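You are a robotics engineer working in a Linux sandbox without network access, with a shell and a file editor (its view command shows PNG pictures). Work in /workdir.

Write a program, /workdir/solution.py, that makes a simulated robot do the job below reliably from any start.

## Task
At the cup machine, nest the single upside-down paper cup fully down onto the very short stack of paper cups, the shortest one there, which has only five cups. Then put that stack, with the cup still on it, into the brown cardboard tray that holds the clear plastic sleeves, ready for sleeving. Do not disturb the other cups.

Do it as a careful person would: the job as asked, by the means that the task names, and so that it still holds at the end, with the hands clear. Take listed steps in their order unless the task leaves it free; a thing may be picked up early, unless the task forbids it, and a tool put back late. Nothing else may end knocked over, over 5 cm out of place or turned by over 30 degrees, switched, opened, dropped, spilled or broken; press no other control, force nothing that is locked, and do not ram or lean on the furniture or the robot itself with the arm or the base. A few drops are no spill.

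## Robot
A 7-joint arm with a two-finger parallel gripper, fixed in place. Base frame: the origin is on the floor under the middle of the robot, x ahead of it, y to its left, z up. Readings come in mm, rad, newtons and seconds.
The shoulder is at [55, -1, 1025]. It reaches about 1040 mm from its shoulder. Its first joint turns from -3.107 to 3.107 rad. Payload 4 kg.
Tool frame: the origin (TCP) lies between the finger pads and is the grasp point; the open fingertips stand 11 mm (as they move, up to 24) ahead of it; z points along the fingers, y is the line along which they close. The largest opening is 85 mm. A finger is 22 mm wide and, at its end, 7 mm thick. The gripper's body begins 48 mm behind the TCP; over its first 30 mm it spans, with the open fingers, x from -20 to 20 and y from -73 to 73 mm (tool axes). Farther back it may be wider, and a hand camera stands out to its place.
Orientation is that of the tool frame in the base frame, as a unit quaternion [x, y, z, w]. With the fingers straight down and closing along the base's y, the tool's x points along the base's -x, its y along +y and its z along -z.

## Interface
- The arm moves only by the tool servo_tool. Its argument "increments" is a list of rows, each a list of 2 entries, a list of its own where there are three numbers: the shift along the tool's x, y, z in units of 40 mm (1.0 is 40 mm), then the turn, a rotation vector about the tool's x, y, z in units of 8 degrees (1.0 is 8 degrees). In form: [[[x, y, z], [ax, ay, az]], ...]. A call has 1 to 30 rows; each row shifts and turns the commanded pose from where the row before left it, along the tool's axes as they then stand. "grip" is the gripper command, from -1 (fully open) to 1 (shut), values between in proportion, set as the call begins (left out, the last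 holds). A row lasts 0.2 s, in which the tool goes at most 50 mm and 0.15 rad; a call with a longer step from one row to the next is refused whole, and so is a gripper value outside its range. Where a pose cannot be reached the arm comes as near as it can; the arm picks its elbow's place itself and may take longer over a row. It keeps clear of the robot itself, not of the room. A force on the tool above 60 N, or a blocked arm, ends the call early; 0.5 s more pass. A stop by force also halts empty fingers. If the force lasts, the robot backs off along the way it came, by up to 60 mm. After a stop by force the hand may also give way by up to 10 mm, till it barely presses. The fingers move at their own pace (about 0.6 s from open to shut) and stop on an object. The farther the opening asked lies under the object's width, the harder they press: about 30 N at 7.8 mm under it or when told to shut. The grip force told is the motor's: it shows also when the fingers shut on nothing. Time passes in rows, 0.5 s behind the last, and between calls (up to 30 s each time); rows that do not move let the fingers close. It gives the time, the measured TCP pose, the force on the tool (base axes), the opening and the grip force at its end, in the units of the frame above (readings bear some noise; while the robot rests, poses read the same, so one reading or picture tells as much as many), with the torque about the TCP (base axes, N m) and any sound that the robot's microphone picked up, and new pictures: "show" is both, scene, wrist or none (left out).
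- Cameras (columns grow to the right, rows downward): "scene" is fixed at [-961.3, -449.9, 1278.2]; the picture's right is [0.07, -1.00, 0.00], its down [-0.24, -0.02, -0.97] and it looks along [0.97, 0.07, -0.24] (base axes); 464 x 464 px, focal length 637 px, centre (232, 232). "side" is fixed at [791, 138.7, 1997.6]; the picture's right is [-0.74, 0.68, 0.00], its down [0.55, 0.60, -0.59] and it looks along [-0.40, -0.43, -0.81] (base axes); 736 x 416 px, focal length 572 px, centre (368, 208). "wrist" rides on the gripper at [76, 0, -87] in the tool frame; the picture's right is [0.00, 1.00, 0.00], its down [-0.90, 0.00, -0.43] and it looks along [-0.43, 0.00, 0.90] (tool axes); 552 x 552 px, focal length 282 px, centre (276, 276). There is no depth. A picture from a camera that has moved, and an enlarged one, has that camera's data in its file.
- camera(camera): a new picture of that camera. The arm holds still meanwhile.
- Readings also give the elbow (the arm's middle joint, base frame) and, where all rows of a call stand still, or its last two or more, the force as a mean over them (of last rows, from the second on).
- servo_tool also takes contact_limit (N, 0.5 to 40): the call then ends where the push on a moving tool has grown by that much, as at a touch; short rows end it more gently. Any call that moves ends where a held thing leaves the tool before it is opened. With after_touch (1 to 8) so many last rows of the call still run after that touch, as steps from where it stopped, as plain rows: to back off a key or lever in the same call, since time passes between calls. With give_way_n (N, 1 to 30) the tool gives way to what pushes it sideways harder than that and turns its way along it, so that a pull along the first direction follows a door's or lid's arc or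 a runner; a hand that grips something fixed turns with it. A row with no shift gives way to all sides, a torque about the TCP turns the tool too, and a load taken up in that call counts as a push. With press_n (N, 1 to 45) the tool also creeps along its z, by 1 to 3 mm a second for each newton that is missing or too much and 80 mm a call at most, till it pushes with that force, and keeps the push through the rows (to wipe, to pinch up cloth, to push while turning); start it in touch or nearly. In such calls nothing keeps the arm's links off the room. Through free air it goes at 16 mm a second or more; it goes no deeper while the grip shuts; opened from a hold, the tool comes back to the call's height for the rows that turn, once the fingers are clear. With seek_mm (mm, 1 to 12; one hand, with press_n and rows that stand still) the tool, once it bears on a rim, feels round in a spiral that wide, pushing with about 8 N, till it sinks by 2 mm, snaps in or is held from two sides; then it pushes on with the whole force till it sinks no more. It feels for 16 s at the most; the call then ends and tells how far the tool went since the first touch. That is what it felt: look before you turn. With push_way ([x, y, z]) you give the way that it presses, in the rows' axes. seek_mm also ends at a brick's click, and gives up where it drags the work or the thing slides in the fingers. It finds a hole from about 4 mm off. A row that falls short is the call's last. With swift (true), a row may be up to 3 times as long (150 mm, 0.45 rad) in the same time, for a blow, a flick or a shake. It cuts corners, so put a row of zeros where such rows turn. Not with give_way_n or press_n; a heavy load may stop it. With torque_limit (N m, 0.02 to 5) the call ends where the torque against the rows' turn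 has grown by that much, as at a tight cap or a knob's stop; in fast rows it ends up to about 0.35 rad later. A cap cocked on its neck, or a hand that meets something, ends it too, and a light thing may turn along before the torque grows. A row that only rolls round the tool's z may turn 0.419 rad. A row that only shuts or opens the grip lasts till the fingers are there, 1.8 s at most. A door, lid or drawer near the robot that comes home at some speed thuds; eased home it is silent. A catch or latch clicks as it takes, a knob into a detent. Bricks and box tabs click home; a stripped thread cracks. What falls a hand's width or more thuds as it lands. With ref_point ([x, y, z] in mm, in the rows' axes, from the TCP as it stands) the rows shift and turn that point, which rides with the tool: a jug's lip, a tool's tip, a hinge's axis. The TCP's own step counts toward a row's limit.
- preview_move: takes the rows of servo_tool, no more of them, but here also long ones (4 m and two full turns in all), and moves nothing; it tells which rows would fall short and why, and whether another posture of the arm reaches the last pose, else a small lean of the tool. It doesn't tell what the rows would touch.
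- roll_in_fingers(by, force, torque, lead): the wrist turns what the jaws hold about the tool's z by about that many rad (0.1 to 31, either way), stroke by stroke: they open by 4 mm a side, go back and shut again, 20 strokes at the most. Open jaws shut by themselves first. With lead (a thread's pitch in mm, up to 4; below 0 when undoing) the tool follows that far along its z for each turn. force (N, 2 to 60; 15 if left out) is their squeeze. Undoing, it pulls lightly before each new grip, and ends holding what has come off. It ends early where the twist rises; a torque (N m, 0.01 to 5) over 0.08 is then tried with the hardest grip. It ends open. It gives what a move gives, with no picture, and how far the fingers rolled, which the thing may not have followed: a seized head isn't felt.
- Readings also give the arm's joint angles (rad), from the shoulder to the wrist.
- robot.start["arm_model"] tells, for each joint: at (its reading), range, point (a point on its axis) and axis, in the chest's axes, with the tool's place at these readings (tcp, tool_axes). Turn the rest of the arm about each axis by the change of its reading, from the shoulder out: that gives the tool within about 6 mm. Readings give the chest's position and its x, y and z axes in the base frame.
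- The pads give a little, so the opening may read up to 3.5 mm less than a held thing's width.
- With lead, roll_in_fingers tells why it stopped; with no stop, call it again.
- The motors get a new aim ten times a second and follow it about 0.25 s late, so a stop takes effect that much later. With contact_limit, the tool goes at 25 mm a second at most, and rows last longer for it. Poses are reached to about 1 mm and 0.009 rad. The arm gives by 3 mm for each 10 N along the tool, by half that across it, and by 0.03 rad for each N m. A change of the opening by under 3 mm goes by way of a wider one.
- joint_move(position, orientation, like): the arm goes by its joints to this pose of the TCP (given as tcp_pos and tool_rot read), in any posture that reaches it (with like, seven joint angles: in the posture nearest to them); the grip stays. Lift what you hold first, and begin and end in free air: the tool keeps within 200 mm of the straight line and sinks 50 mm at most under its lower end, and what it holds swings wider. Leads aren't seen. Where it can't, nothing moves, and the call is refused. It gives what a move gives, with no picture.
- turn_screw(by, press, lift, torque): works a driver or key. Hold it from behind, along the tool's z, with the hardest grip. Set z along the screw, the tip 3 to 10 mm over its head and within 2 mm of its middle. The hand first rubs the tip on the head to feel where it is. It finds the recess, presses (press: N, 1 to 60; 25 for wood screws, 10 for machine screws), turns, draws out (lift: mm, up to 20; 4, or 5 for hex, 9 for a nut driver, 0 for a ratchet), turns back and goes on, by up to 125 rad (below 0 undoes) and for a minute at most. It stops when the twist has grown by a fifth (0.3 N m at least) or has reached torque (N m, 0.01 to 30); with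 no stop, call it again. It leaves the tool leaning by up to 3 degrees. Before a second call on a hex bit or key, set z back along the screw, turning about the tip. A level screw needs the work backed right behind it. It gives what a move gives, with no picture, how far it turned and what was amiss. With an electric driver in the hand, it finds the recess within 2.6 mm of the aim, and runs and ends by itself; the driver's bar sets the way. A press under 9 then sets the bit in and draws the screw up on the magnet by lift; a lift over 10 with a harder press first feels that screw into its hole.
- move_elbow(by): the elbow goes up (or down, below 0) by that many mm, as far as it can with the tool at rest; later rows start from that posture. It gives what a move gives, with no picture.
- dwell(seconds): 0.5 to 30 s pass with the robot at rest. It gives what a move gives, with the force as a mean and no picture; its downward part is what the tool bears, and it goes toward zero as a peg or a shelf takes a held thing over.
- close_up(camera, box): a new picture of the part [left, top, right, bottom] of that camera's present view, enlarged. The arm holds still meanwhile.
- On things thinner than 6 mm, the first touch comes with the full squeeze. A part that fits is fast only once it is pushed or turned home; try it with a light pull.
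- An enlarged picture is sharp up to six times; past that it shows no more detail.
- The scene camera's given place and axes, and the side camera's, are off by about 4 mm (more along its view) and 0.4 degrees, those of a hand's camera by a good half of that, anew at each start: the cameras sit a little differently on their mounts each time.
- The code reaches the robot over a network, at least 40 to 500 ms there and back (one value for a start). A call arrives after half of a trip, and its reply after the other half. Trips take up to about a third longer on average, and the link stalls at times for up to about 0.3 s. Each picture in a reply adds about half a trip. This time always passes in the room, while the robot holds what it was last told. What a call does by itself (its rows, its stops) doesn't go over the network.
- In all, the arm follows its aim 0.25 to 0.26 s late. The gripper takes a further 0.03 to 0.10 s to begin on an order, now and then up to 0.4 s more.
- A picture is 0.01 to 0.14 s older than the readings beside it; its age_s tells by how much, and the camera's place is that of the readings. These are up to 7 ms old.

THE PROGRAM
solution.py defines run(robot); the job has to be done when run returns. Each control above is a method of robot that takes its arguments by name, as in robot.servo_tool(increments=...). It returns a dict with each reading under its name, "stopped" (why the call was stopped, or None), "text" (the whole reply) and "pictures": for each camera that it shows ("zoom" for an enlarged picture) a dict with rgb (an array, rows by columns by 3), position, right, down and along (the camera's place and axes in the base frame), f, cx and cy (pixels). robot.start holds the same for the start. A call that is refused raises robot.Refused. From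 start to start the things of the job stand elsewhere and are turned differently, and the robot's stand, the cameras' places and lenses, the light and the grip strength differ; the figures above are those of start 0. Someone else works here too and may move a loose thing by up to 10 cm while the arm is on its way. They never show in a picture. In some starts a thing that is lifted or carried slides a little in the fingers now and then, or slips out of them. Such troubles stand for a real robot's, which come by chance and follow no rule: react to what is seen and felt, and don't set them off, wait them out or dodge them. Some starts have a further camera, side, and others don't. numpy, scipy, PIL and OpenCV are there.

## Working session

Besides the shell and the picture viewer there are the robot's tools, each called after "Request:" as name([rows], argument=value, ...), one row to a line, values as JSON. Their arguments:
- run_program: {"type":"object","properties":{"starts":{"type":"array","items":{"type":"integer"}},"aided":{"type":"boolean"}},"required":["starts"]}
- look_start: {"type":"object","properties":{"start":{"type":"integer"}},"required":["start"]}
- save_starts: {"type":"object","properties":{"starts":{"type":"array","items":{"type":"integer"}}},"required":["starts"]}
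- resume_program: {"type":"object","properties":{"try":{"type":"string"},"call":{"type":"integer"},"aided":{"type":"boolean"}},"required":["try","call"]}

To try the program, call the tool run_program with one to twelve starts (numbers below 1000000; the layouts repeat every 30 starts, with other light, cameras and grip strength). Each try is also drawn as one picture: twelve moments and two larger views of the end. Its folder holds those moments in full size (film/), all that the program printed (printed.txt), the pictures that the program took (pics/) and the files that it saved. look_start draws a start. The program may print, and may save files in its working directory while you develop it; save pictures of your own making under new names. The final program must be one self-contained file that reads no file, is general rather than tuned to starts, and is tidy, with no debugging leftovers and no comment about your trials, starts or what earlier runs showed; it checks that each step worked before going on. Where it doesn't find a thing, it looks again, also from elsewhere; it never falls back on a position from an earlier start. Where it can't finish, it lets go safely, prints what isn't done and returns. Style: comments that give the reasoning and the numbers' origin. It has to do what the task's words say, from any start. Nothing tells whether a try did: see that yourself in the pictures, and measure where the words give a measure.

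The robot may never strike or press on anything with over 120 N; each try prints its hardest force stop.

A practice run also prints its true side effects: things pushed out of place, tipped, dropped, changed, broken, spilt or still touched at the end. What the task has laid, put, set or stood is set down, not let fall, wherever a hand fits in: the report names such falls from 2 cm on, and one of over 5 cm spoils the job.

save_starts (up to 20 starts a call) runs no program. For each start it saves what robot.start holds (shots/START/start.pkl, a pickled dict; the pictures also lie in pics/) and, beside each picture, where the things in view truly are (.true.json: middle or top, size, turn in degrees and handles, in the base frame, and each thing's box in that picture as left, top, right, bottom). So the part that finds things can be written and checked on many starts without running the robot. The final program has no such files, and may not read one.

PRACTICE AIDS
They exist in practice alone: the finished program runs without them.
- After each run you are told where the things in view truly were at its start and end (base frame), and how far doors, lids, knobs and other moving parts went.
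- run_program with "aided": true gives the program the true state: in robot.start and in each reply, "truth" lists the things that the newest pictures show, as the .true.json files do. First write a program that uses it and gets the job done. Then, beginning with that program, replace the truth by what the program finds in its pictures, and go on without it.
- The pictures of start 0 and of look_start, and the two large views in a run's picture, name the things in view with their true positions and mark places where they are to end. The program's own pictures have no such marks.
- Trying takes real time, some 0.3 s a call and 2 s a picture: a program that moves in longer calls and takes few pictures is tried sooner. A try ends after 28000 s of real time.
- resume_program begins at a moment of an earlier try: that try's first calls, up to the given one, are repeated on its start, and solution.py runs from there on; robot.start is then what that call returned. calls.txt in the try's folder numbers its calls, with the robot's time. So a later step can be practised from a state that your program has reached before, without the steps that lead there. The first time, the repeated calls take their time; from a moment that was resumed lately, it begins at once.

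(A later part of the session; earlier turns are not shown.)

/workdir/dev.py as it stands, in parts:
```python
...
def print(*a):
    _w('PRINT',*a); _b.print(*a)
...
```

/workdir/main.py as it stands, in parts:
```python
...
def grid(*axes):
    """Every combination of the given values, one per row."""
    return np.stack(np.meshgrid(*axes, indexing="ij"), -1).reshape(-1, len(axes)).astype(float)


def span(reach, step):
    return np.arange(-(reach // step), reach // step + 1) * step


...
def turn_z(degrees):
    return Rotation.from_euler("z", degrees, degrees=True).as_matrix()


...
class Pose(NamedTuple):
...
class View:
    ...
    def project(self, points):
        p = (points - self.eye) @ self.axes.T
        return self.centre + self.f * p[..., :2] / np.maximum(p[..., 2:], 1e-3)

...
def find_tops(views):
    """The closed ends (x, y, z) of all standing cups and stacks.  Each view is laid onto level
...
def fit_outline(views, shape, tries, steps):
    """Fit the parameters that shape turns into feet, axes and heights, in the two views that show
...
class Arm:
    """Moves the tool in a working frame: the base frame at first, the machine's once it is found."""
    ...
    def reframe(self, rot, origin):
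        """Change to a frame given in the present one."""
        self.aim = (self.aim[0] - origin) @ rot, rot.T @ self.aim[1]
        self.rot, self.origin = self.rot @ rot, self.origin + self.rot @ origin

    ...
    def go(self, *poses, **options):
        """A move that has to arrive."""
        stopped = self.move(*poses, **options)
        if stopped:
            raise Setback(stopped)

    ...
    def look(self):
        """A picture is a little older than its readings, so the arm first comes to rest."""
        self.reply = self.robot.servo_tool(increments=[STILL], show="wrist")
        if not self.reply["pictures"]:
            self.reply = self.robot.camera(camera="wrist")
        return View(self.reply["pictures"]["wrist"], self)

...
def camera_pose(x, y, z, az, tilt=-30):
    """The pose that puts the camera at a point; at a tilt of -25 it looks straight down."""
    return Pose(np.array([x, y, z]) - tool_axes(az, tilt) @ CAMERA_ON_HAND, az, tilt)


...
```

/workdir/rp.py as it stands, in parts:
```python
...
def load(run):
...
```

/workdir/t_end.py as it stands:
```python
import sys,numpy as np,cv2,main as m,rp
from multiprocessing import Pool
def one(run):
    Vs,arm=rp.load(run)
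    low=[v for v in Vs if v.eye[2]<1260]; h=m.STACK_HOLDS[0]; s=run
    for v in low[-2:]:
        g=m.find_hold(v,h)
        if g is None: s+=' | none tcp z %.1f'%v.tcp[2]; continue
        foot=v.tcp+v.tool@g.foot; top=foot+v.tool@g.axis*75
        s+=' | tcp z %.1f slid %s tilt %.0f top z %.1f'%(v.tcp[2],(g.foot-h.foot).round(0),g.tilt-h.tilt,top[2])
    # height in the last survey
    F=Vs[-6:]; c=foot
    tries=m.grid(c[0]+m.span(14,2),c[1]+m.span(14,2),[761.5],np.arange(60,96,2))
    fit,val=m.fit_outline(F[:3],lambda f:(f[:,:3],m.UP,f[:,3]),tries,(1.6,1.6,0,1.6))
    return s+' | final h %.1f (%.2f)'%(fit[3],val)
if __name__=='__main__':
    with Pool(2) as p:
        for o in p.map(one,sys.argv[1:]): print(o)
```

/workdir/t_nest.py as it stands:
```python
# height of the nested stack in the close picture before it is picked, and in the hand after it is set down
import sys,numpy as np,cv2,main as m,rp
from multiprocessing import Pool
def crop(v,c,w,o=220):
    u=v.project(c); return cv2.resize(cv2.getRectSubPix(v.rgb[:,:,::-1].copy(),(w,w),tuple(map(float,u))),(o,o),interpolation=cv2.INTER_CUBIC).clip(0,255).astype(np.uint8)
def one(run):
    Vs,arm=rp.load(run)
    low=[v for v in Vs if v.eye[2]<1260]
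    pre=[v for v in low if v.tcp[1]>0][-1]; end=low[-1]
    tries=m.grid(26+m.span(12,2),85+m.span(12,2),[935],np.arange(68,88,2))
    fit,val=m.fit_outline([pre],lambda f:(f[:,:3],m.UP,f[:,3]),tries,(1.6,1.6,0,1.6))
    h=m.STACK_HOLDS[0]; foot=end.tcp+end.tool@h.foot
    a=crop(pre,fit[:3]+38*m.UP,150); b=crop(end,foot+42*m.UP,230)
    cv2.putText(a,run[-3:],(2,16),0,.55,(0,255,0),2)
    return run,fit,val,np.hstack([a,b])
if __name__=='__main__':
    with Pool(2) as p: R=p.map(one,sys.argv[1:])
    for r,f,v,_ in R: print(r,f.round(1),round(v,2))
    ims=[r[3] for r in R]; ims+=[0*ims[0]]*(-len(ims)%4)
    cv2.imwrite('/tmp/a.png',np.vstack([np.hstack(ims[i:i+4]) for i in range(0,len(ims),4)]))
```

```bash
cd /workdir && R=$(ls runs | grep '^043_') && python t_nest.py $R 2>&1 | tail -14; echo ------; python t_end.py $R 2>&1 | tail -14; echo; cmp solution.py main.py && echo "solution == main"; grep -n -i -E "open\(|pickle|truth|trial|start [0-9]|runs?/" solution.py; python -m pyflakes solution.py 2>/dev/null; python - <<'E'
import numpy as np,main as m,rp,cv2
# nested height in the 150 close picture taken before the first pick of the stack
Vs,arm=rp.load('038_start150')
low=[v for v in Vs if v.eye[2]<1260]
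for v in low:
    if abs(v.eye[2]-1128.3)<4:
        tries=m.grid(26+m.span(12,2),85+m.span(12,2),[935],np.arange(68,88,2))
        print('150',*m.fit_outline([v],lambda f:(f[:,:3],m.UP,f[:,3]),tries,(1.6,1.6,0,1.6)))
E
```

```text
043_start161 [ 26.7  83.6 935.   76.4] 0.67
043_start162 [ 28.3  81.8 935.   75.6] 0.71
043_start163 [ 25.   84.7 935.   74.8] 0.7
043_start164 [ 28.6  83.3 935.   76.1] 0.72
043_start165 [ 25.1  83.6 935.   75.6] 0.7
043_start166 [ 26.7  86.  935.   75.6] 0.71
043_start167 [ 24.4  84.6 935.   76.5] 0.7
043_start168 [ 27.2  85.4 935.   75.2] 0.73
043_start169 [ 27.7  82.3 935.   76.3] 0.68
043_start170 [ 25.9  85.4 935.   75.8] 0.68
043_start171 [ 26.1  85.9 935.   76.5] 0.73
043_start172 [ 27.5  86.4 935.   76.8] 0.66
------
043_start161 | tcp z 941.7 slid [-3.  1. -0.] tilt -1 top z 986.9 | tcp z 790.1 slid [-2.  1. -5.] tilt -2 top z 839.3 | final h 67.0 (0.50)
043_start162 | tcp z 941.6 slid [0. 0. 0.] tilt 0 top z 988.4 | tcp z 789.7 slid [-0.  0.  1.] tilt 0 top z 836.0 | final h 69.6 (0.47)
043_start163 | tcp z 943.6 slid [ 1. -2.  1.] tilt 1 top z 990.5 | tcp z 789.6 slid [ 1. -2.  2.] tilt 2 top z 835.5 | final h 73.0 (0.46)
043_start164 | tcp z 939.8 slid [1. 1. 1.] tilt 0 top z 987.0 | tcp z 790.6 slid [1. 0. 2.] tilt 0 top z 836.8 | final h 68.5 (0.49)
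043_start165 | tcp z 939.4 slid [-7. -1.  9.] tilt -5 top z 974.6 | tcp z 802.5 slid [-9. -1.  8.] tilt -7 top z 837.9 | final h 70.3 (0.51)
043_start166 | tcp z 938.0 slid [-3. -0.  2.] tilt 1 top z 981.8 | tcp z 791.4 slid [-4. -1. -2.] tilt -1 top z 837.4 | final h 66.9 (0.54)
043_start167 | tcp z 939.7 slid [ 2. -2.  0.] tilt -3 top z 988.1 | tcp z 789.4 slid [ 1. -2. -0.] tilt -4 top z 837.9 | final h 75.6 (0.50)
043_start168 | tcp z 939.7 slid [-3. -0. -3.] tilt -2 top z 986.3 | tcp z 790.8 slid [-3. -1. -2.] tilt -2 top z 837.0 | final h 69.0 (0.52)
043_start169 | tcp z 939.8 slid [-0.  1. -1.] tilt -1 top z 987.8 | tcp z 789.5 slid [-0.  1. -1.] tilt -0 top z 836.8 | final h 71.2 (0.48)
043_start170 | tcp z 939.8 slid [ 1. -1.  1.] tilt 1 top z 987.3 | tcp z 789.2 slid [-3. -1.  5.] tilt 1 top z 830.3 | final h 70.2 (0.50)
043_start171 | tcp z 942.4 slid [-5. -0. -0.] tilt -2 top z 986.0 | tcp z 792.5 slid [11. -0. 12.] tilt 17 top z 835.2 | final h 70.8 (0.48)
043_start172 | tcp z 939.7 slid [-12.   0.  -2.] tilt -3 top z 979.8 | tcp z 797.7 slid [-0.  0.  8.] tilt 12 top z 836.6 | final h 72.5 (0.47)

solution == main
150 [ 27.7  84.2 935.   76.3] 0.699489215850535
```

View /workdir/runs/043_start172/film.png

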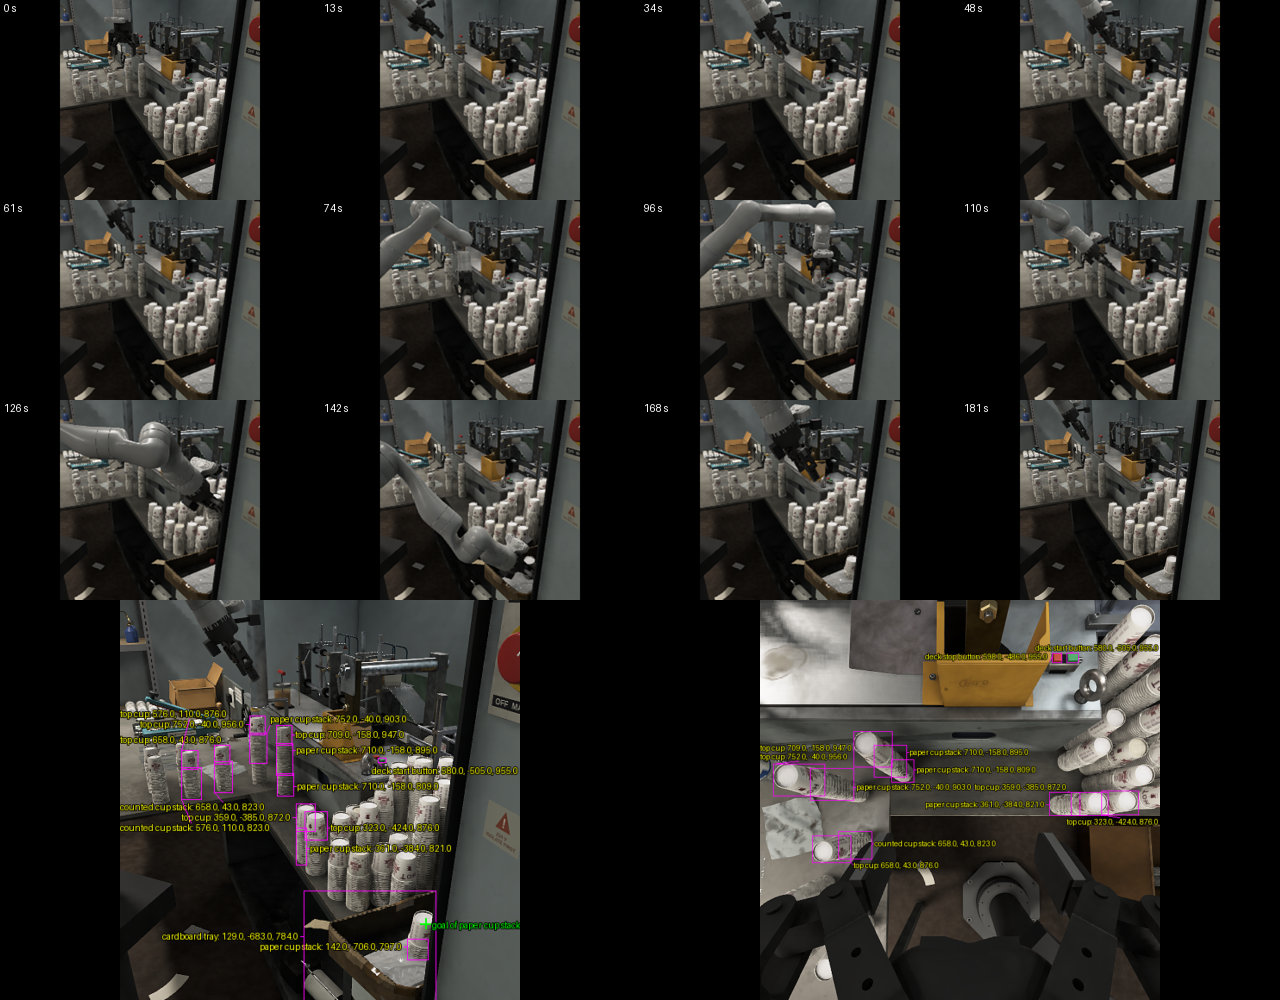

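```bash
cd /workdir && python - <<'E'
import cv2,numpy as np,main as m,rp,os
def crop(v,c,w,o=250):
    u=v.project(c); return cv2.resize(cv2.getRectSubPix(v.rgb[:,:,::-1].copy(),(w,w),tuple(map(float,u))),(o,o),interpolation=cv2.INTER_CUBIC).clip(0,255).astype(np.uint8)
ims=[]
for run in sorted(r for r in os.listdir('runs') if r[:4] in('038_','043_')):
    Vs,arm=rp.load(run)
    fin=Vs[-6:]
    tops=[t for t in m.find_tops(fin) if t[1]<-350 and t[0]<-40 and t[2]<880]
    t=tops[0]; print(run[-3:],t[2],end='; ')
    a=crop(fin[0],t-35*m.UP,64); cv2.putText(a,run[-3:],(2,18),0,.6,(0,255,0),2); ims.append(a)
cv2.imwrite('/tmp/b.png',np.vstack([np.hstack(ims[i:i+6]) for i in range(0,24,6)]))
E
```

```text
149 830.0; 150 830.0; 151 830.0; 152 825.0; 153 830.0; 154 830.0; 155 830.0; 156 830.0; 157 830.0; 158 825.0; 159 830.0; 160 830.0; 161 830.0; 162 830.0; 163 830.0; 164 830.0; 165 830.0; 166 830.0; 167 835.0; 168 830.0; 169 835.0; 170 835.0; 171 830.0; 172 825.0; 
```

View /tmp/b.png

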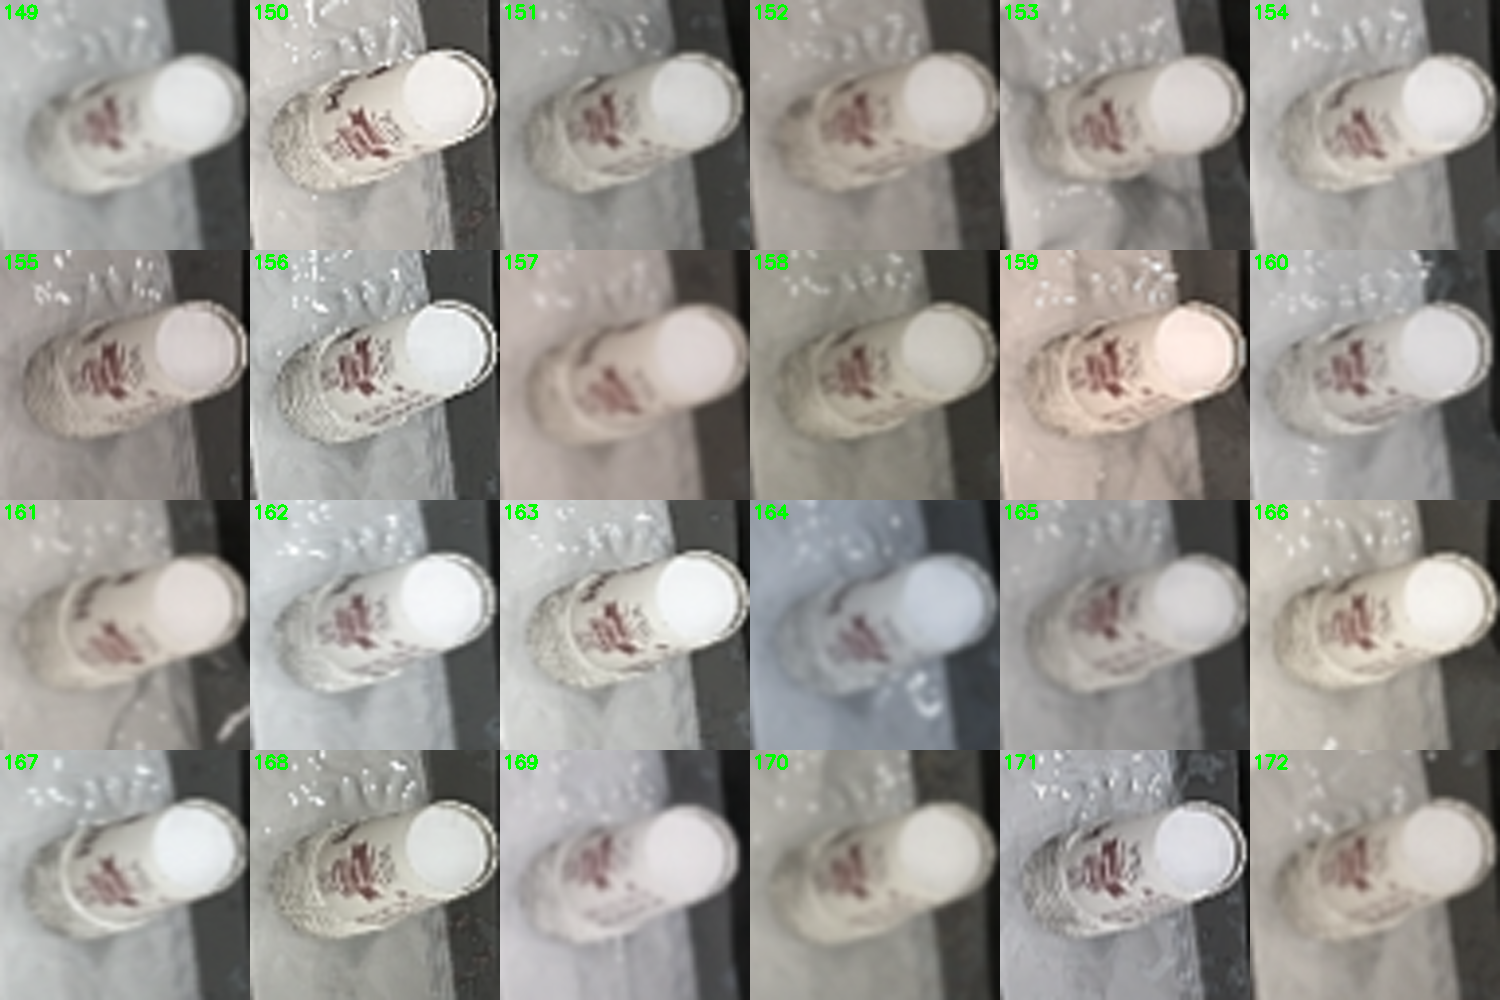

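```bash
cd /workdir && cat > solution.py <<'E'
def run(robot):
    T = robot.camera(camera="wrist").get("truth") or []
    tray = [t for t in T if t["name"] == "cardboard tray"][0]["centre"]
    for t in T:
        c = t["centre"]
        if "cup" in t["name"] and abs(c[0] - tray[0]) < 45 and abs(c[1] - tray[1]) < 45:
            print("T", t["name"], c, t.get("tilt"), t.get("size"))
E
tail -8 runs/043_start167/calls.txt | tr '\n' ';'; tail -8 runs/043_start161/calls.txt | tr '\n' ';'
```

```text
78 166.5 s joint_move;79 167.4 s servo_tool;80 173.1 s joint_move;81 174.0 s servo_tool;82 175.9 s joint_move;83 176.8 s servo_tool;84 178.9 s joint_move;85 179.8 s servo_tool;81 201.0 s joint_move;82 202.1 s servo_tool;83 207.9 s joint_move;84 209.1 s servo_tool;85 211.8 s joint_move;86 212.9 s servo_tool;87 215.6 s joint_move;88 216.7 s servo_tool;
```

Request:
resume_program(try="043_start167", call=82, aided=true)

```text
start 167: the program ran to its end; ended at 172 s after 1 calls; force stops 0; side effects: none; picture: runs/044_start167/film.png
truly, at the start (base frame, mm): paper cup stack middle [657.0, 67.0, 970.0], turned -162.0 degrees; cardboard tray middle [524.0, -392.0, 784.0], turned -90.0 degrees; top cup middle [478.0, -72.0, 876.0], turned -60.0 degrees; top cup middle [476.0, -18.0, 872.0], turned 106.0 degrees; top cup middle [571.0, -146.0, 918.0], turned -35.0 degrees; top cup middle [528.0, -103.0, 880.0], turned -90.0 degrees; top cup middle [491.0, -174.0, 859.0], turned 179.0 degrees; top cup middle [627.0, -114.0, 939.0], turned 60.0 degrees; top cup middle [579.0, -94.0, 880.0], turned 180.0 degrees; paper cup stack middle [479.0, -70.0, 823.0], turned -60.0 degrees; top cup middle [676.0, -96.0, 977.0], turned -123.0 degrees;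 top cup middle [512.0, -221.0, 859.0], turned -141.0 degrees; paper cup stack middle [477.0, -16.0, 821.0], turned 106.0 degrees; paper cup stack middle [572.0, -147.0, 865.0], turned -35.0 degrees; paper cup stack middle [529.0, -102.0, 825.0], turned -90.0 degrees; paper cup stack middle [490.0, -174.0, 815.0], turned 179.0 degrees
truly, at the end (base frame, mm): paper cup stack middle [539.0, -404.0, 797.0], turned -149.0 degrees; cardboard tray middle [523.0, -393.0, 784.0], turned -90.0 degrees; deck stop button middle [717.0, 79.0, 955.0], slid to -0.0 (shut 0.0, open 3.0); top cup middle [476.0, -18.0, 872.0], turned 106.0 degrees; deck start button middle [717.0, 53.0, 955.0], slid to -0.0 (shut 0.0, open 3.0); top cup middle [563.0, 390.0, 947.0], turned 130.0 degrees; top cup middle [478.0, -72.0, 876.0], turned -60.0 degrees; top cup middle [676.0, -96.0, 977.0], turned -123.0 degrees; top cup middle [627.0, -114.0, 939.0], turned 60.0 degrees; paper cup stack middle [477.0, -16.0, 821.0], turned 106.0 degrees; top cup middle [528.0, -103.0, 880.0], turned -90.0 degrees; paper cup stack middle [563.0, 390.0, 895.0], turned 130.0 degrees; top cup middle [579.0, -94.0, 880.0], turned 180.0 degrees; top cup middle [758.0, -40.0, 964.0], turned 13.0 degrees; top cup middle [571.0, -146.0, 918.0], turned -35.0 degrees; paper cup stack middle [676.0, -96.0, 924.0], turned -123.0 degrees
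truly, parts that move: deck start button slides from 0 (shut) to 3 (open) mm: -0 at the start, -0 to -0 on the way, -0 at the end; deck stop button slides from 0 (shut) to 3 (open) mm: -0 at the start, -0 to -0 on the way, -0 at the end; main switch turns from 0 (shut) to 90 (open) degrees: 90 at the start, 90 to 90 on the way, 90 at the end; green start button slides from 0 (shut) to 4 (open) mm: -0 at the start, -0 to -0 on the way, -0 at the end; red stop button slides from 0 (shut) to 4 (open) mm: -0 at the start, -0 to -0 on the way, -0 at the end; mould carousel turns from 0 (shut) to 360 (open) degrees: 0 at the start, 0 to 0 on the way, 0 at the end
T paper cup stack [539.0, -404.0, 797.0] 1 [50.0, 50.0, 71.0]
```

Request:
resume_program(try="043_start161", call=83, aided=true)

```text
start 161: the program ran to its end; ended at 203 s after 1 calls; force stops 0; side effects: none; picture: runs/045_start161/film.png
truly, at the start (base frame, mm): paper cup stack middle [623.0, 80.0, 970.0], turned 127.0 degrees; cardboard tray middle [474.0, -392.0, 784.0], turned -90.0 degrees; top cup middle [441.0, -174.0, 859.0], turned 179.0 degrees; top cup middle [462.0, -221.0, 859.0], turned -141.0 degrees; main switch middle [404.0, -600.0, 1310.0], turned to 90.0 degrees (shut 0.0, open 90.0); top cup middle [521.0, -146.0, 918.0], turned -35.0 degrees; top cup middle [592.0, -259.0, 968.0], turned 164.0 degrees; top cup middle [428.0, -72.0, 876.0], turned -60.0 degrees; top cup middle [478.0, -103.0, 880.0], turned -90.0 degrees; paper cup stack middle [440.0, -174.0, 815.0], turned 179.0 degrees; paper cup stack middle [462.0, -222.0, 815.0], turned -141.0 degrees; cup shell stack middle [647.0, -358.0, 1180.0], turned -90.0 degrees; heater switch middle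 [404.0, -600.0, 1395.0], turned to 0.0 degrees (shut 0.0, open 60.0); paper cup stack middle [592.0, -259.0, 916.0], turned 164.0 degrees; paper cup stack middle [522.0, -147.0, 865.0], turned -35.0 degrees; paper cup stack middle [514.0, -234.0, 819.0], turned 100.0 degrees
truly, at the end (base frame, mm): paper cup stack middle [488.0, -400.0, 797.0], turned 138.0 degrees; cardboard tray middle [474.0, -392.0, 784.0], turned -90.0 degrees; top cup middle [426.0, -18.0, 872.0], turned 106.0 degrees; top cup middle [428.0, -72.0, 876.0], turned -60.0 degrees; top cup middle [626.0, -96.0, 977.0], turned -123.0 degrees; top cup middle [577.0, -114.0, 939.0], turned 60.0 degrees; top cup middle [478.0, -103.0, 880.0], turned -90.0 degrees; top cup middle [521.0, -146.0, 918.0], turned -35.0 degrees; top cup middle [529.0, -94.0, 880.0], turned 180.0 degrees; deck start button middle [667.0, 53.0, 955.0], slid to -0.0 (shut 0.0, open 3.0); deck stop button middle [667.0, 79.0, 955.0], slid to -0.0 (shut 0.0, open 3.0); paper cup stack middle [626.0, -96.0, 924.0], turned -123.0 degrees; top cup middle [665.0, -129.0, 993.0], turned 137.0 degrees; paper cup stack middle [427.0, -16.0, 821.0], turned 106.0 degrees; paper cup stack middle [577.0, -114.0, 886.0], turned 60.0 degrees; paper cup stack middle [429.0, -70.0, 823.0], turned -60.0 degrees
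truly, parts that move: main switch turns from 0 (shut) to 90 (open) degrees: 90 at the start, 90 to 90 on the way, 90 at the end; heater switch turns from 0 (shut) to 60 (open) degrees: 0 at the start, 0 to 0 on the way, 0 at the end; deck start button slides from 0 (shut) to 3 (open) mm: -0 at the start, -0 to -0 on the way, -0 at the end; deck stop button slides from 0 (shut) to 3 (open) mm: -0 at the start, -0 to -0 on the way, -0 at the end; green start button slides from 0 (shut) to 4 (open) mm: -0 at the start, -0 to -0 on the way, -0 at the end; red stop button slides from 0 (shut) to 4 (open) mm: -0 at the start, -0 to -0 on the way, -0 at the end; mould carousel turns from 0 (shut) to 360 (open) degrees: 0 at the start, 0 to 0 on the way, 0 at the end
T paper cup stack [488.0, -400.0, 797.0] 1 [50.0, 50.0, 71.0]
```

```bash
cd /workdir && cat > solution.py <<'E'
import numpy as np
def run(robot):
    r = robot.camera(camera="wrist"); P = r["pictures"]["wrist"]
    st = [t for t in r["truth"] if t["name"] == "paper cup stack" and max(t["size"]) < 75 and t["centre"][2] < 800][0]["centre"]
    d = np.array(st) + [0, 0, 10] - np.array(P["position"])
    u = P["cx"] + P["f"] * (d @ P["right"]) / (d @ P["along"]); v = P["cy"] + P["f"] * (d @ P["down"]) / (d @ P["along"])
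    box = [int(np.clip(x, 0, 552)) for x in (u - 40, v - 40, u + 40, v + 40)]
    for t in robot.close_up(camera="wrist", box=box)["truth"]:
        c = t["centre"]
        if "cup" in t["name"] and np.hypot(c[0] - st[0], c[1] - st[1]) < 30:
            print("T", t["name"], c, t.get("tilt"), t.get("size"))
E
```

```text
(no output)
```

Request:
resume_program(try="043_start167", call=76, aided=true)

```text
start 167: the program ran to its end; ended at 160 s after 2 calls; force stops 0; side effects: none; picture: runs/046_start167/film.png
truly, at the start (base frame, mm): paper cup stack middle [657.0, 67.0, 970.0], turned -162.0 degrees; cardboard tray middle [524.0, -392.0, 784.0], turned -90.0 degrees; top cup middle [478.0, -72.0, 876.0], turned -60.0 degrees; top cup middle [476.0, -18.0, 872.0], turned 106.0 degrees; top cup middle [571.0, -146.0, 918.0], turned -35.0 degrees; top cup middle [528.0, -103.0, 880.0], turned -90.0 degrees; top cup middle [491.0, -174.0, 859.0], turned 179.0 degrees; top cup middle [627.0, -114.0, 939.0], turned 60.0 degrees; top cup middle [579.0, -94.0, 880.0], turned 180.0 degrees; paper cup stack middle [479.0, -70.0, 823.0], turned -60.0 degrees; top cup middle [676.0, -96.0, 977.0], turned -123.0 degrees; top cup middle [512.0, -221.0, 859.0], turned -141.0 degrees; paper cup stack middle [477.0, -16.0, 821.0], turned 106.0 degrees; paper cup stack middle [572.0, -147.0, 865.0], turned -35.0 degrees; paper cup stack middle [529.0, -102.0, 825.0], turned -90.0 degrees; paper cup stack middle [490.0, -174.0, 815.0], turned 179.0 degrees
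truly, at the end (base frame, mm): paper cup stack middle [539.0, -404.0, 797.0], turned -149.0 degrees; cardboard tray middle [523.0, -393.0, 784.0], turned -90.0 degrees; top cup middle [642.0, -259.0, 968.0], turned 164.0 degrees; top cup middle [571.0, -146.0, 918.0], turned -35.0 degrees; cup shell stack middle [697.0, -358.0, 1180.0], turned -90.0 degrees; top cup middle [691.0, -241.0, 989.0], turned 133.0 degrees; top cup middle [627.0, -114.0, 939.0], turned 60.0 degrees; top cup middle [676.0, -96.0, 977.0], turned -123.0 degrees; paper cup stack middle [642.0, -259.0, 916.0], turned 164.0 degrees; top cup middle [491.0, -174.0, 859.0], turned 179.0 degrees; top cup middle [512.0, -221.0, 859.0], turned -141.0 degrees; top cup middle [528.0, -103.0, 880.0], turned -90.0 degrees; top cup middle [715.0, -129.0, 993.0], turned 137.0 degrees; top cup middle [478.0, -72.0, 876.0], turned -60.0 degrees; paper cup stack middle [691.0, -241.0, 937.0], turned 133.0 degrees; paper cup stack middle [572.0, -147.0, 865.0], turned -35.0 degrees
truly, parts that move: deck start button slides from 0 (shut) to 3 (open) mm: -0 at the start, -0 to -0 on the way, -0 at the end; deck stop button slides from 0 (shut) to 3 (open) mm: -0 at the start, -0 to -0 on the way, -0 at the end; main switch turns from 0 (shut) to 90 (open) degrees: 90 at the start, 90 to 90 on the way, 90 at the end; green start button slides from 0 (shut) to 4 (open) mm: -0 at the start, -0 to -0 on the way, -0 at the end; red stop button slides from 0 (shut) to 4 (open) mm: -0 at the start, -0 to -0 on the way, -0 at the end; mould carousel turns from 0 (shut) to 360 (open) degrees: 0 at the start, 0 to 0 on the way, 0 at the end
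T paper cup stack [539.0, -404.0, 797.0] 1 [50.0, 50.0, 71.0]
```

Request:
resume_program(try="043_start161", call=79, aided=true)

```text
start 161: the program ran to its end; ended at 192 s after 2 calls; force stops 0; side effects: none; picture: runs/047_start161/film.png
truly, at the start (base frame, mm): paper cup stack middle [623.0, 80.0, 970.0], turned 127.0 degrees; cardboard tray middle [474.0, -392.0, 784.0], turned -90.0 degrees; top cup middle [441.0, -174.0, 859.0], turned 179.0 degrees; top cup middle [462.0, -221.0, 859.0], turned -141.0 degrees; main switch middle [404.0, -600.0, 1310.0], turned to 90.0 degrees (shut 0.0, open 90.0); top cup middle [521.0, -146.0, 918.0], turned -35.0 degrees; top cup middle [592.0, -259.0, 968.0], turned 164.0 degrees; top cup middle [428.0, -72.0, 876.0], turned -60.0 degrees; top cup middle [478.0, -103.0, 880.0], turned -90.0 degrees; paper cup stack middle [440.0, -174.0, 815.0], turned 179.0 degrees; paper cup stack middle [462.0, -222.0, 815.0], turned -141.0 degrees; cup shell stack middle [647.0, -358.0, 1180.0], turned -90.0 degrees; heater switch middle [404.0, -600.0, 1395.0], turned to 0.0 degrees (shut 0.0, open 60.0); paper cup stack middle [592.0, -259.0, 916.0], turned 164.0 degrees; paper cup stack middle [522.0, -147.0, 865.0], turned -35.0 degrees; paper cup stack middle [514.0, -234.0, 819.0], turned 100.0 degrees
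truly, at the end (base frame, mm): paper cup stack middle [488.0, -400.0, 797.0], turned 138.0 degrees; cardboard tray middle [474.0, -392.0, 784.0], turned -90.0 degrees; top cup middle [592.0, -259.0, 968.0], turned 164.0 degrees; top cup middle [521.0, -146.0, 918.0], turned -35.0 degrees; cup shell stack middle [647.0, -358.0, 1180.0], turned -90.0 degrees; top cup middle [641.0, -241.0, 989.0], turned 133.0 degrees; top cup middle [577.0, -114.0, 939.0], turned 60.0 degrees; top cup middle [441.0, -174.0, 859.0], turned 179.0 degrees; top cup middle [462.0, -221.0, 859.0], turned -141.0 degrees; top cup middle [626.0, -96.0, 977.0], turned -123.0 degrees; paper cup stack middle [592.0, -259.0, 916.0], turned 164.0 degrees; top cup middle [478.0, -103.0, 880.0], turned -90.0 degrees; top cup middle [665.0, -129.0, 993.0], turned 137.0 degrees; top cup middle [428.0, -72.0, 876.0], turned -60.0 degrees; paper cup stack middle [522.0, -147.0, 865.0], turned -35.0 degrees; paper cup stack middle [641.0, -241.0, 937.0], turned 133.0 degrees
truly, parts that move: main switch turns from 0 (shut) to 90 (open) degrees: 90 at the start, 90 to 90 on the way, 90 at the end; heater switch turns from 0 (shut) to 60 (open) degrees: 0 at the start, 0 to 0 on the way, 0 at the end; deck start button slides from 0 (shut) to 3 (open) mm: -0 at the start, -0 to -0 on the way, -0 at the end; deck stop button slides from 0 (shut) to 3 (open) mm: -0 at the start, -0 to -0 on the way, -0 at the end; green start button slides from 0 (shut) to 4 (open) mm: -0 at the start, -0 to -0 on the way, -0 at the end; red stop button slides from 0 (shut) to 4 (open) mm: -0 at the start, -0 to -0 on the way, -0 at the end; mould carousel turns from 0 (shut) to 360 (open) degrees: 0 at the start, 0 to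 0 on the way, 0 at the end
T paper cup stack [488.0, -400.0, 797.0] 1 [50.0, 50.0, 71.0]
```

```bash
cd /workdir && cat > /tmp/chk.py <<'E'


def run(robot):
    r = robot.camera(camera="wrist")
    tr = [t for t in r["truth"] if t["name"] == "cardboard tray"][0]
    R = turn_z(tr["yaw"] + 90); o = np.array(tr["centre"]) * [1, 1, 0] + R @ [97, 387, 0]
    arm = Arm(robot); arm.reframe(R, o)
    arm.go(camera_pose(-190, -400, 1280, 180), Pose(np.array([-170.0, -395, 865]), 180, -55))
    arm.look()
    for t in arm.reply["truth"]:
        c = (np.array(t["centre"]) - o) @ R
        if "cup" in t["name"] and c[1] < -350 and c[2] < 850:
            print("T", t["name"], t["centre"], t.get("tilt"))
E
cat main.py /tmp/chk.py > solution.py
```

```text
(no output)
```

Request:
resume_program(try="043_start167", call=76, aided=true)

```text
start 167: the program ran to its end; ended at 164 s after 3 calls; force stops 0; side effects: none; picture: runs/048_start167/film.png
truly, at the start (base frame, mm): paper cup stack middle [657.0, 67.0, 970.0], turned -162.0 degrees; cardboard tray middle [524.0, -392.0, 784.0], turned -90.0 degrees; top cup middle [478.0, -72.0, 876.0], turned -60.0 degrees; top cup middle [476.0, -18.0, 872.0], turned 106.0 degrees; top cup middle [571.0, -146.0, 918.0], turned -35.0 degrees; top cup middle [528.0, -103.0, 880.0], turned -90.0 degrees; top cup middle [491.0, -174.0, 859.0], turned 179.0 degrees; top cup middle [627.0, -114.0, 939.0], turned 60.0 degrees; top cup middle [579.0, -94.0, 880.0], turned 180.0 degrees; paper cup stack middle [479.0, -70.0, 823.0], turned -60.0 degrees; top cup middle [676.0, -96.0, 977.0], turned -123.0 degrees; top cup middle [512.0, -221.0, 859.0], turned -141.0 degrees; paper cup stack middle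 [477.0, -16.0, 821.0], turned 106.0 degrees; paper cup stack middle [572.0, -147.0, 865.0], turned -35.0 degrees; paper cup stack middle [529.0, -102.0, 825.0], turned -90.0 degrees; paper cup stack middle [490.0, -174.0, 815.0], turned 179.0 degrees
truly, at the end (base frame, mm): paper cup stack middle [539.0, -404.0, 797.0], turned -149.0 degrees; cardboard tray middle [523.0, -393.0, 784.0], turned -90.0 degrees; top cup middle [539.0, -403.0, 812.0], turned 123.0 degrees; plastic sleeve middle [532.0, -411.0, 761.0]; block of sleeves middle [533.0, -410.0, 757.0]; plastic sleeve middle [529.0, -441.0, 761.0]; paper cup stack middle [582.0, -283.0, 821.0], turned -12.0 degrees; top cup middle [512.0, -221.0, 859.0], turned -141.0 degrees; red plastic end cap middle [599.0, -339.0, 762.0], turned -90.0 degrees; paper cup stack middle [512.0, -222.0, 815.0], turned -141.0 degrees; paper cup stack middle [564.0, -234.0, 819.0], turned 100.0 degrees; top cup middle [491.0, -174.0, 859.0], turned 179.0 degrees; paper cup stack middle [490.0, -174.0, 815.0], turned 179.0 degrees; paper cup stack middle [642.0, -259.0, 819.0], turned 164.0 degrees; paper cup stack middle [642.0, -259.0, 916.0], turned 164.0 degrees; paper cup stack middle [610.0, -209.0, 821.0], turned 71.0 degrees
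T paper cup stack [539.0, -404.0, 797.0] 1
T top cup [539.0, -403.0, 812.0] 1
```

Request:
resume_program(try="043_start161", call=79, aided=true)

```text
start 161: the program ran to its end; ended at 197 s after 3 calls; force stops 0; side effects: none; picture: runs/049_start161/film.png
truly, at the start (base frame, mm): paper cup stack middle [623.0, 80.0, 970.0], turned 127.0 degrees; cardboard tray middle [474.0, -392.0, 784.0], turned -90.0 degrees; top cup middle [441.0, -174.0, 859.0], turned 179.0 degrees; top cup middle [462.0, -221.0, 859.0], turned -141.0 degrees; main switch middle [404.0, -600.0, 1310.0], turned to 90.0 degrees (shut 0.0, open 90.0); top cup middle [521.0, -146.0, 918.0], turned -35.0 degrees; top cup middle [592.0, -259.0, 968.0], turned 164.0 degrees; top cup middle [428.0, -72.0, 876.0], turned -60.0 degrees; top cup middle [478.0, -103.0, 880.0], turned -90.0 degrees; paper cup stack middle [440.0, -174.0, 815.0], turned 179.0 degrees; paper cup stack middle [462.0, -222.0, 815.0], turned -141.0 degrees; cup shell stack middle [647.0, -358.0, 1180.0], turned -90.0 degrees; heater switch middle [404.0, -600.0, 1395.0], turned to 0.0 degrees (shut 0.0, open 60.0); paper cup stack middle [592.0, -259.0, 916.0], turned 164.0 degrees; paper cup stack middle [522.0, -147.0, 865.0], turned -35.0 degrees; paper cup stack middle [514.0, -234.0, 819.0], turned 100.0 degrees
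truly, at the end (base frame, mm): paper cup stack middle [488.0, -400.0, 797.0], turned 138.0 degrees; cardboard tray middle [474.0, -392.0, 784.0], turned -90.0 degrees; top cup middle [488.0, -400.0, 812.0], turned 104.0 degrees; plastic sleeve middle [482.0, -411.0, 762.0]; plastic sleeve middle [478.0, -440.0, 762.0]; block of sleeves middle [484.0, -409.0, 757.0]; paper cup stack middle [532.0, -283.0, 821.0], turned -12.0 degrees; top cup middle [462.0, -221.0, 859.0], turned -141.0 degrees; red plastic end cap middle [550.0, -339.0, 762.0], turned -90.0 degrees; paper cup stack middle [462.0, -222.0, 815.0], turned -141.0 degrees; paper cup stack middle [514.0, -234.0, 819.0], turned 100.0 degrees; top cup middle [441.0, -174.0, 859.0], turned 179.0 degrees; paper cup stack middle [440.0, -174.0, 815.0], turned 179.0 degrees; paper cup stack middle [592.0, -259.0, 819.0], turned 164.0 degrees; paper cup stack middle [592.0, -259.0, 916.0], turned 164.0 degrees; paper cup stack middle [560.0, -209.0, 821.0], turned 71.0 degrees
truly, parts that move: main switch turns from 0 (shut) to 90 (open) degrees: 90 at the start, 90 to 90 on the way, 90 at the end; heater switch turns from 0 (shut) to 60 (open) degrees: 0 at the start, 0 to 0 on the way, 0 at the end
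T paper cup stack [488.0, -400.0, 797.0] 1
T top cup [488.0, -400.0, 812.0] 1
```

```bash
cd /workdir && cp main.py solution.py && ls runs/048_start167/pics runs/049_start161/pics | tr '\n' ' ' && python - <<'E'
import cv2,numpy as np,json,glob
def crop(f,pt,w,o=300):
    P=json.load(open(f[:-4]+'.json')); im=cv2.imread(f)
    d=np.array(pt)-P['position']; z=d@P['along']
    u=P['cx']+P['f']*(d@P['right'])/z; v=P['cy']+P['f']*(d@P['down'])/z
    w=int(110*P['f']/z)
    if not(10<u<542 and 10<v<542): return np.zeros((o,o,3),np.uint8)
    a=cv2.resize(cv2.getRectSubPix(im,(w,w),(float(u),float(v))),(o,o),interpolation=cv2.INTER_CUBIC)
    cv2.putText(a,f.split('/')[1][:3]+' '+f.split('/')[-1][:3],(2,18),0,.6,(0,255,0),2); return a
rows=[]
for orig,rep,pt in (('043_start167','048_start167',(539,-403,797)),('043_start161','049_start161',(487,-400,797))):
    fo=sorted(glob.glob(f'runs/{orig}/pics/*wrist.png'))[-6:]; fr=sorted(glob.glob(f'runs/{rep}/pics/*wrist.png'))
    rows.append(np.hstack([crop(f,pt,0) for f in (fo[0],fo[1],fo[3],fr[-2],fr[-1])]))
cv2.imwrite('/tmp/b.png',np.vstack(rows))
E
```

```text
runs/048_start167/pics: 101_wrist.json 101_wrist.png 103_wrist.json 103_wrist.png  runs/049_start161/pics: 106_wrist.json 106_wrist.png 108_wrist.json 108_wrist.png 
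```

View /tmp/b.png

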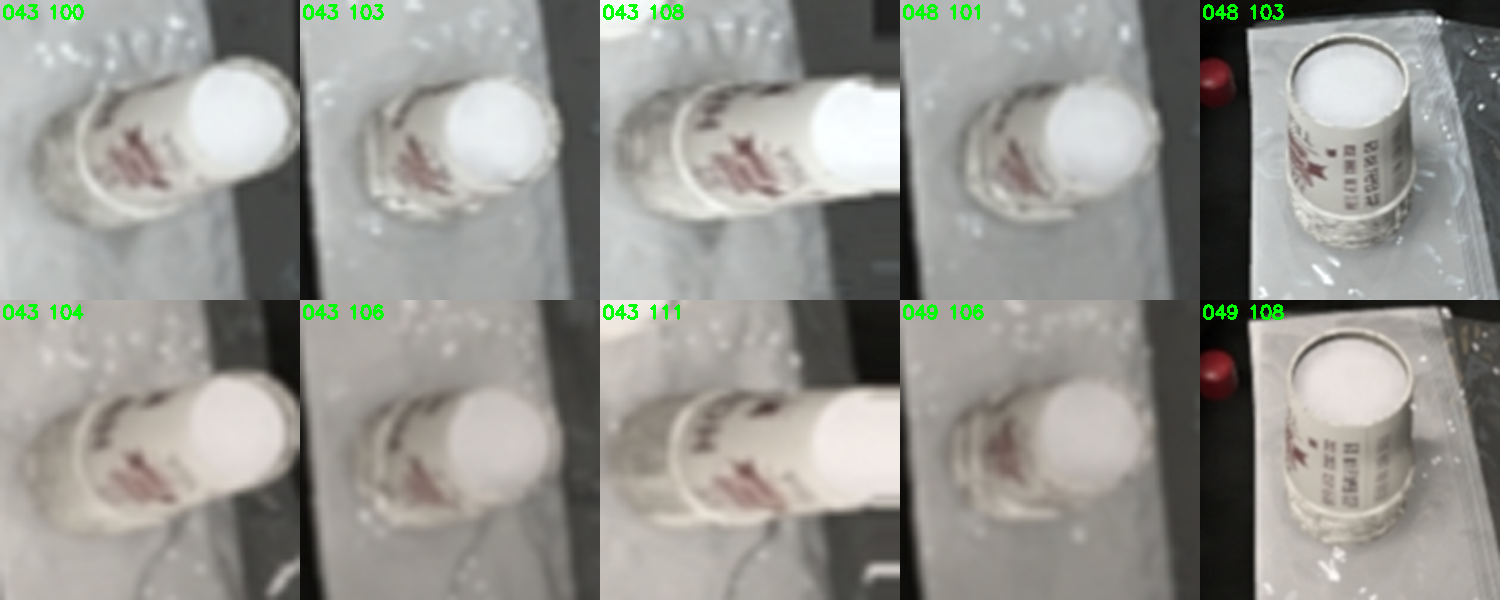

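```bash
cd /workdir && cmp solution.py runs/043_start172/solution.py && cmp solution.py runs/038_start149/solution.py && python -c "import solution; print('final solution.py in place:', callable(solution.run))"
```

```text
final solution.py in place: True
```

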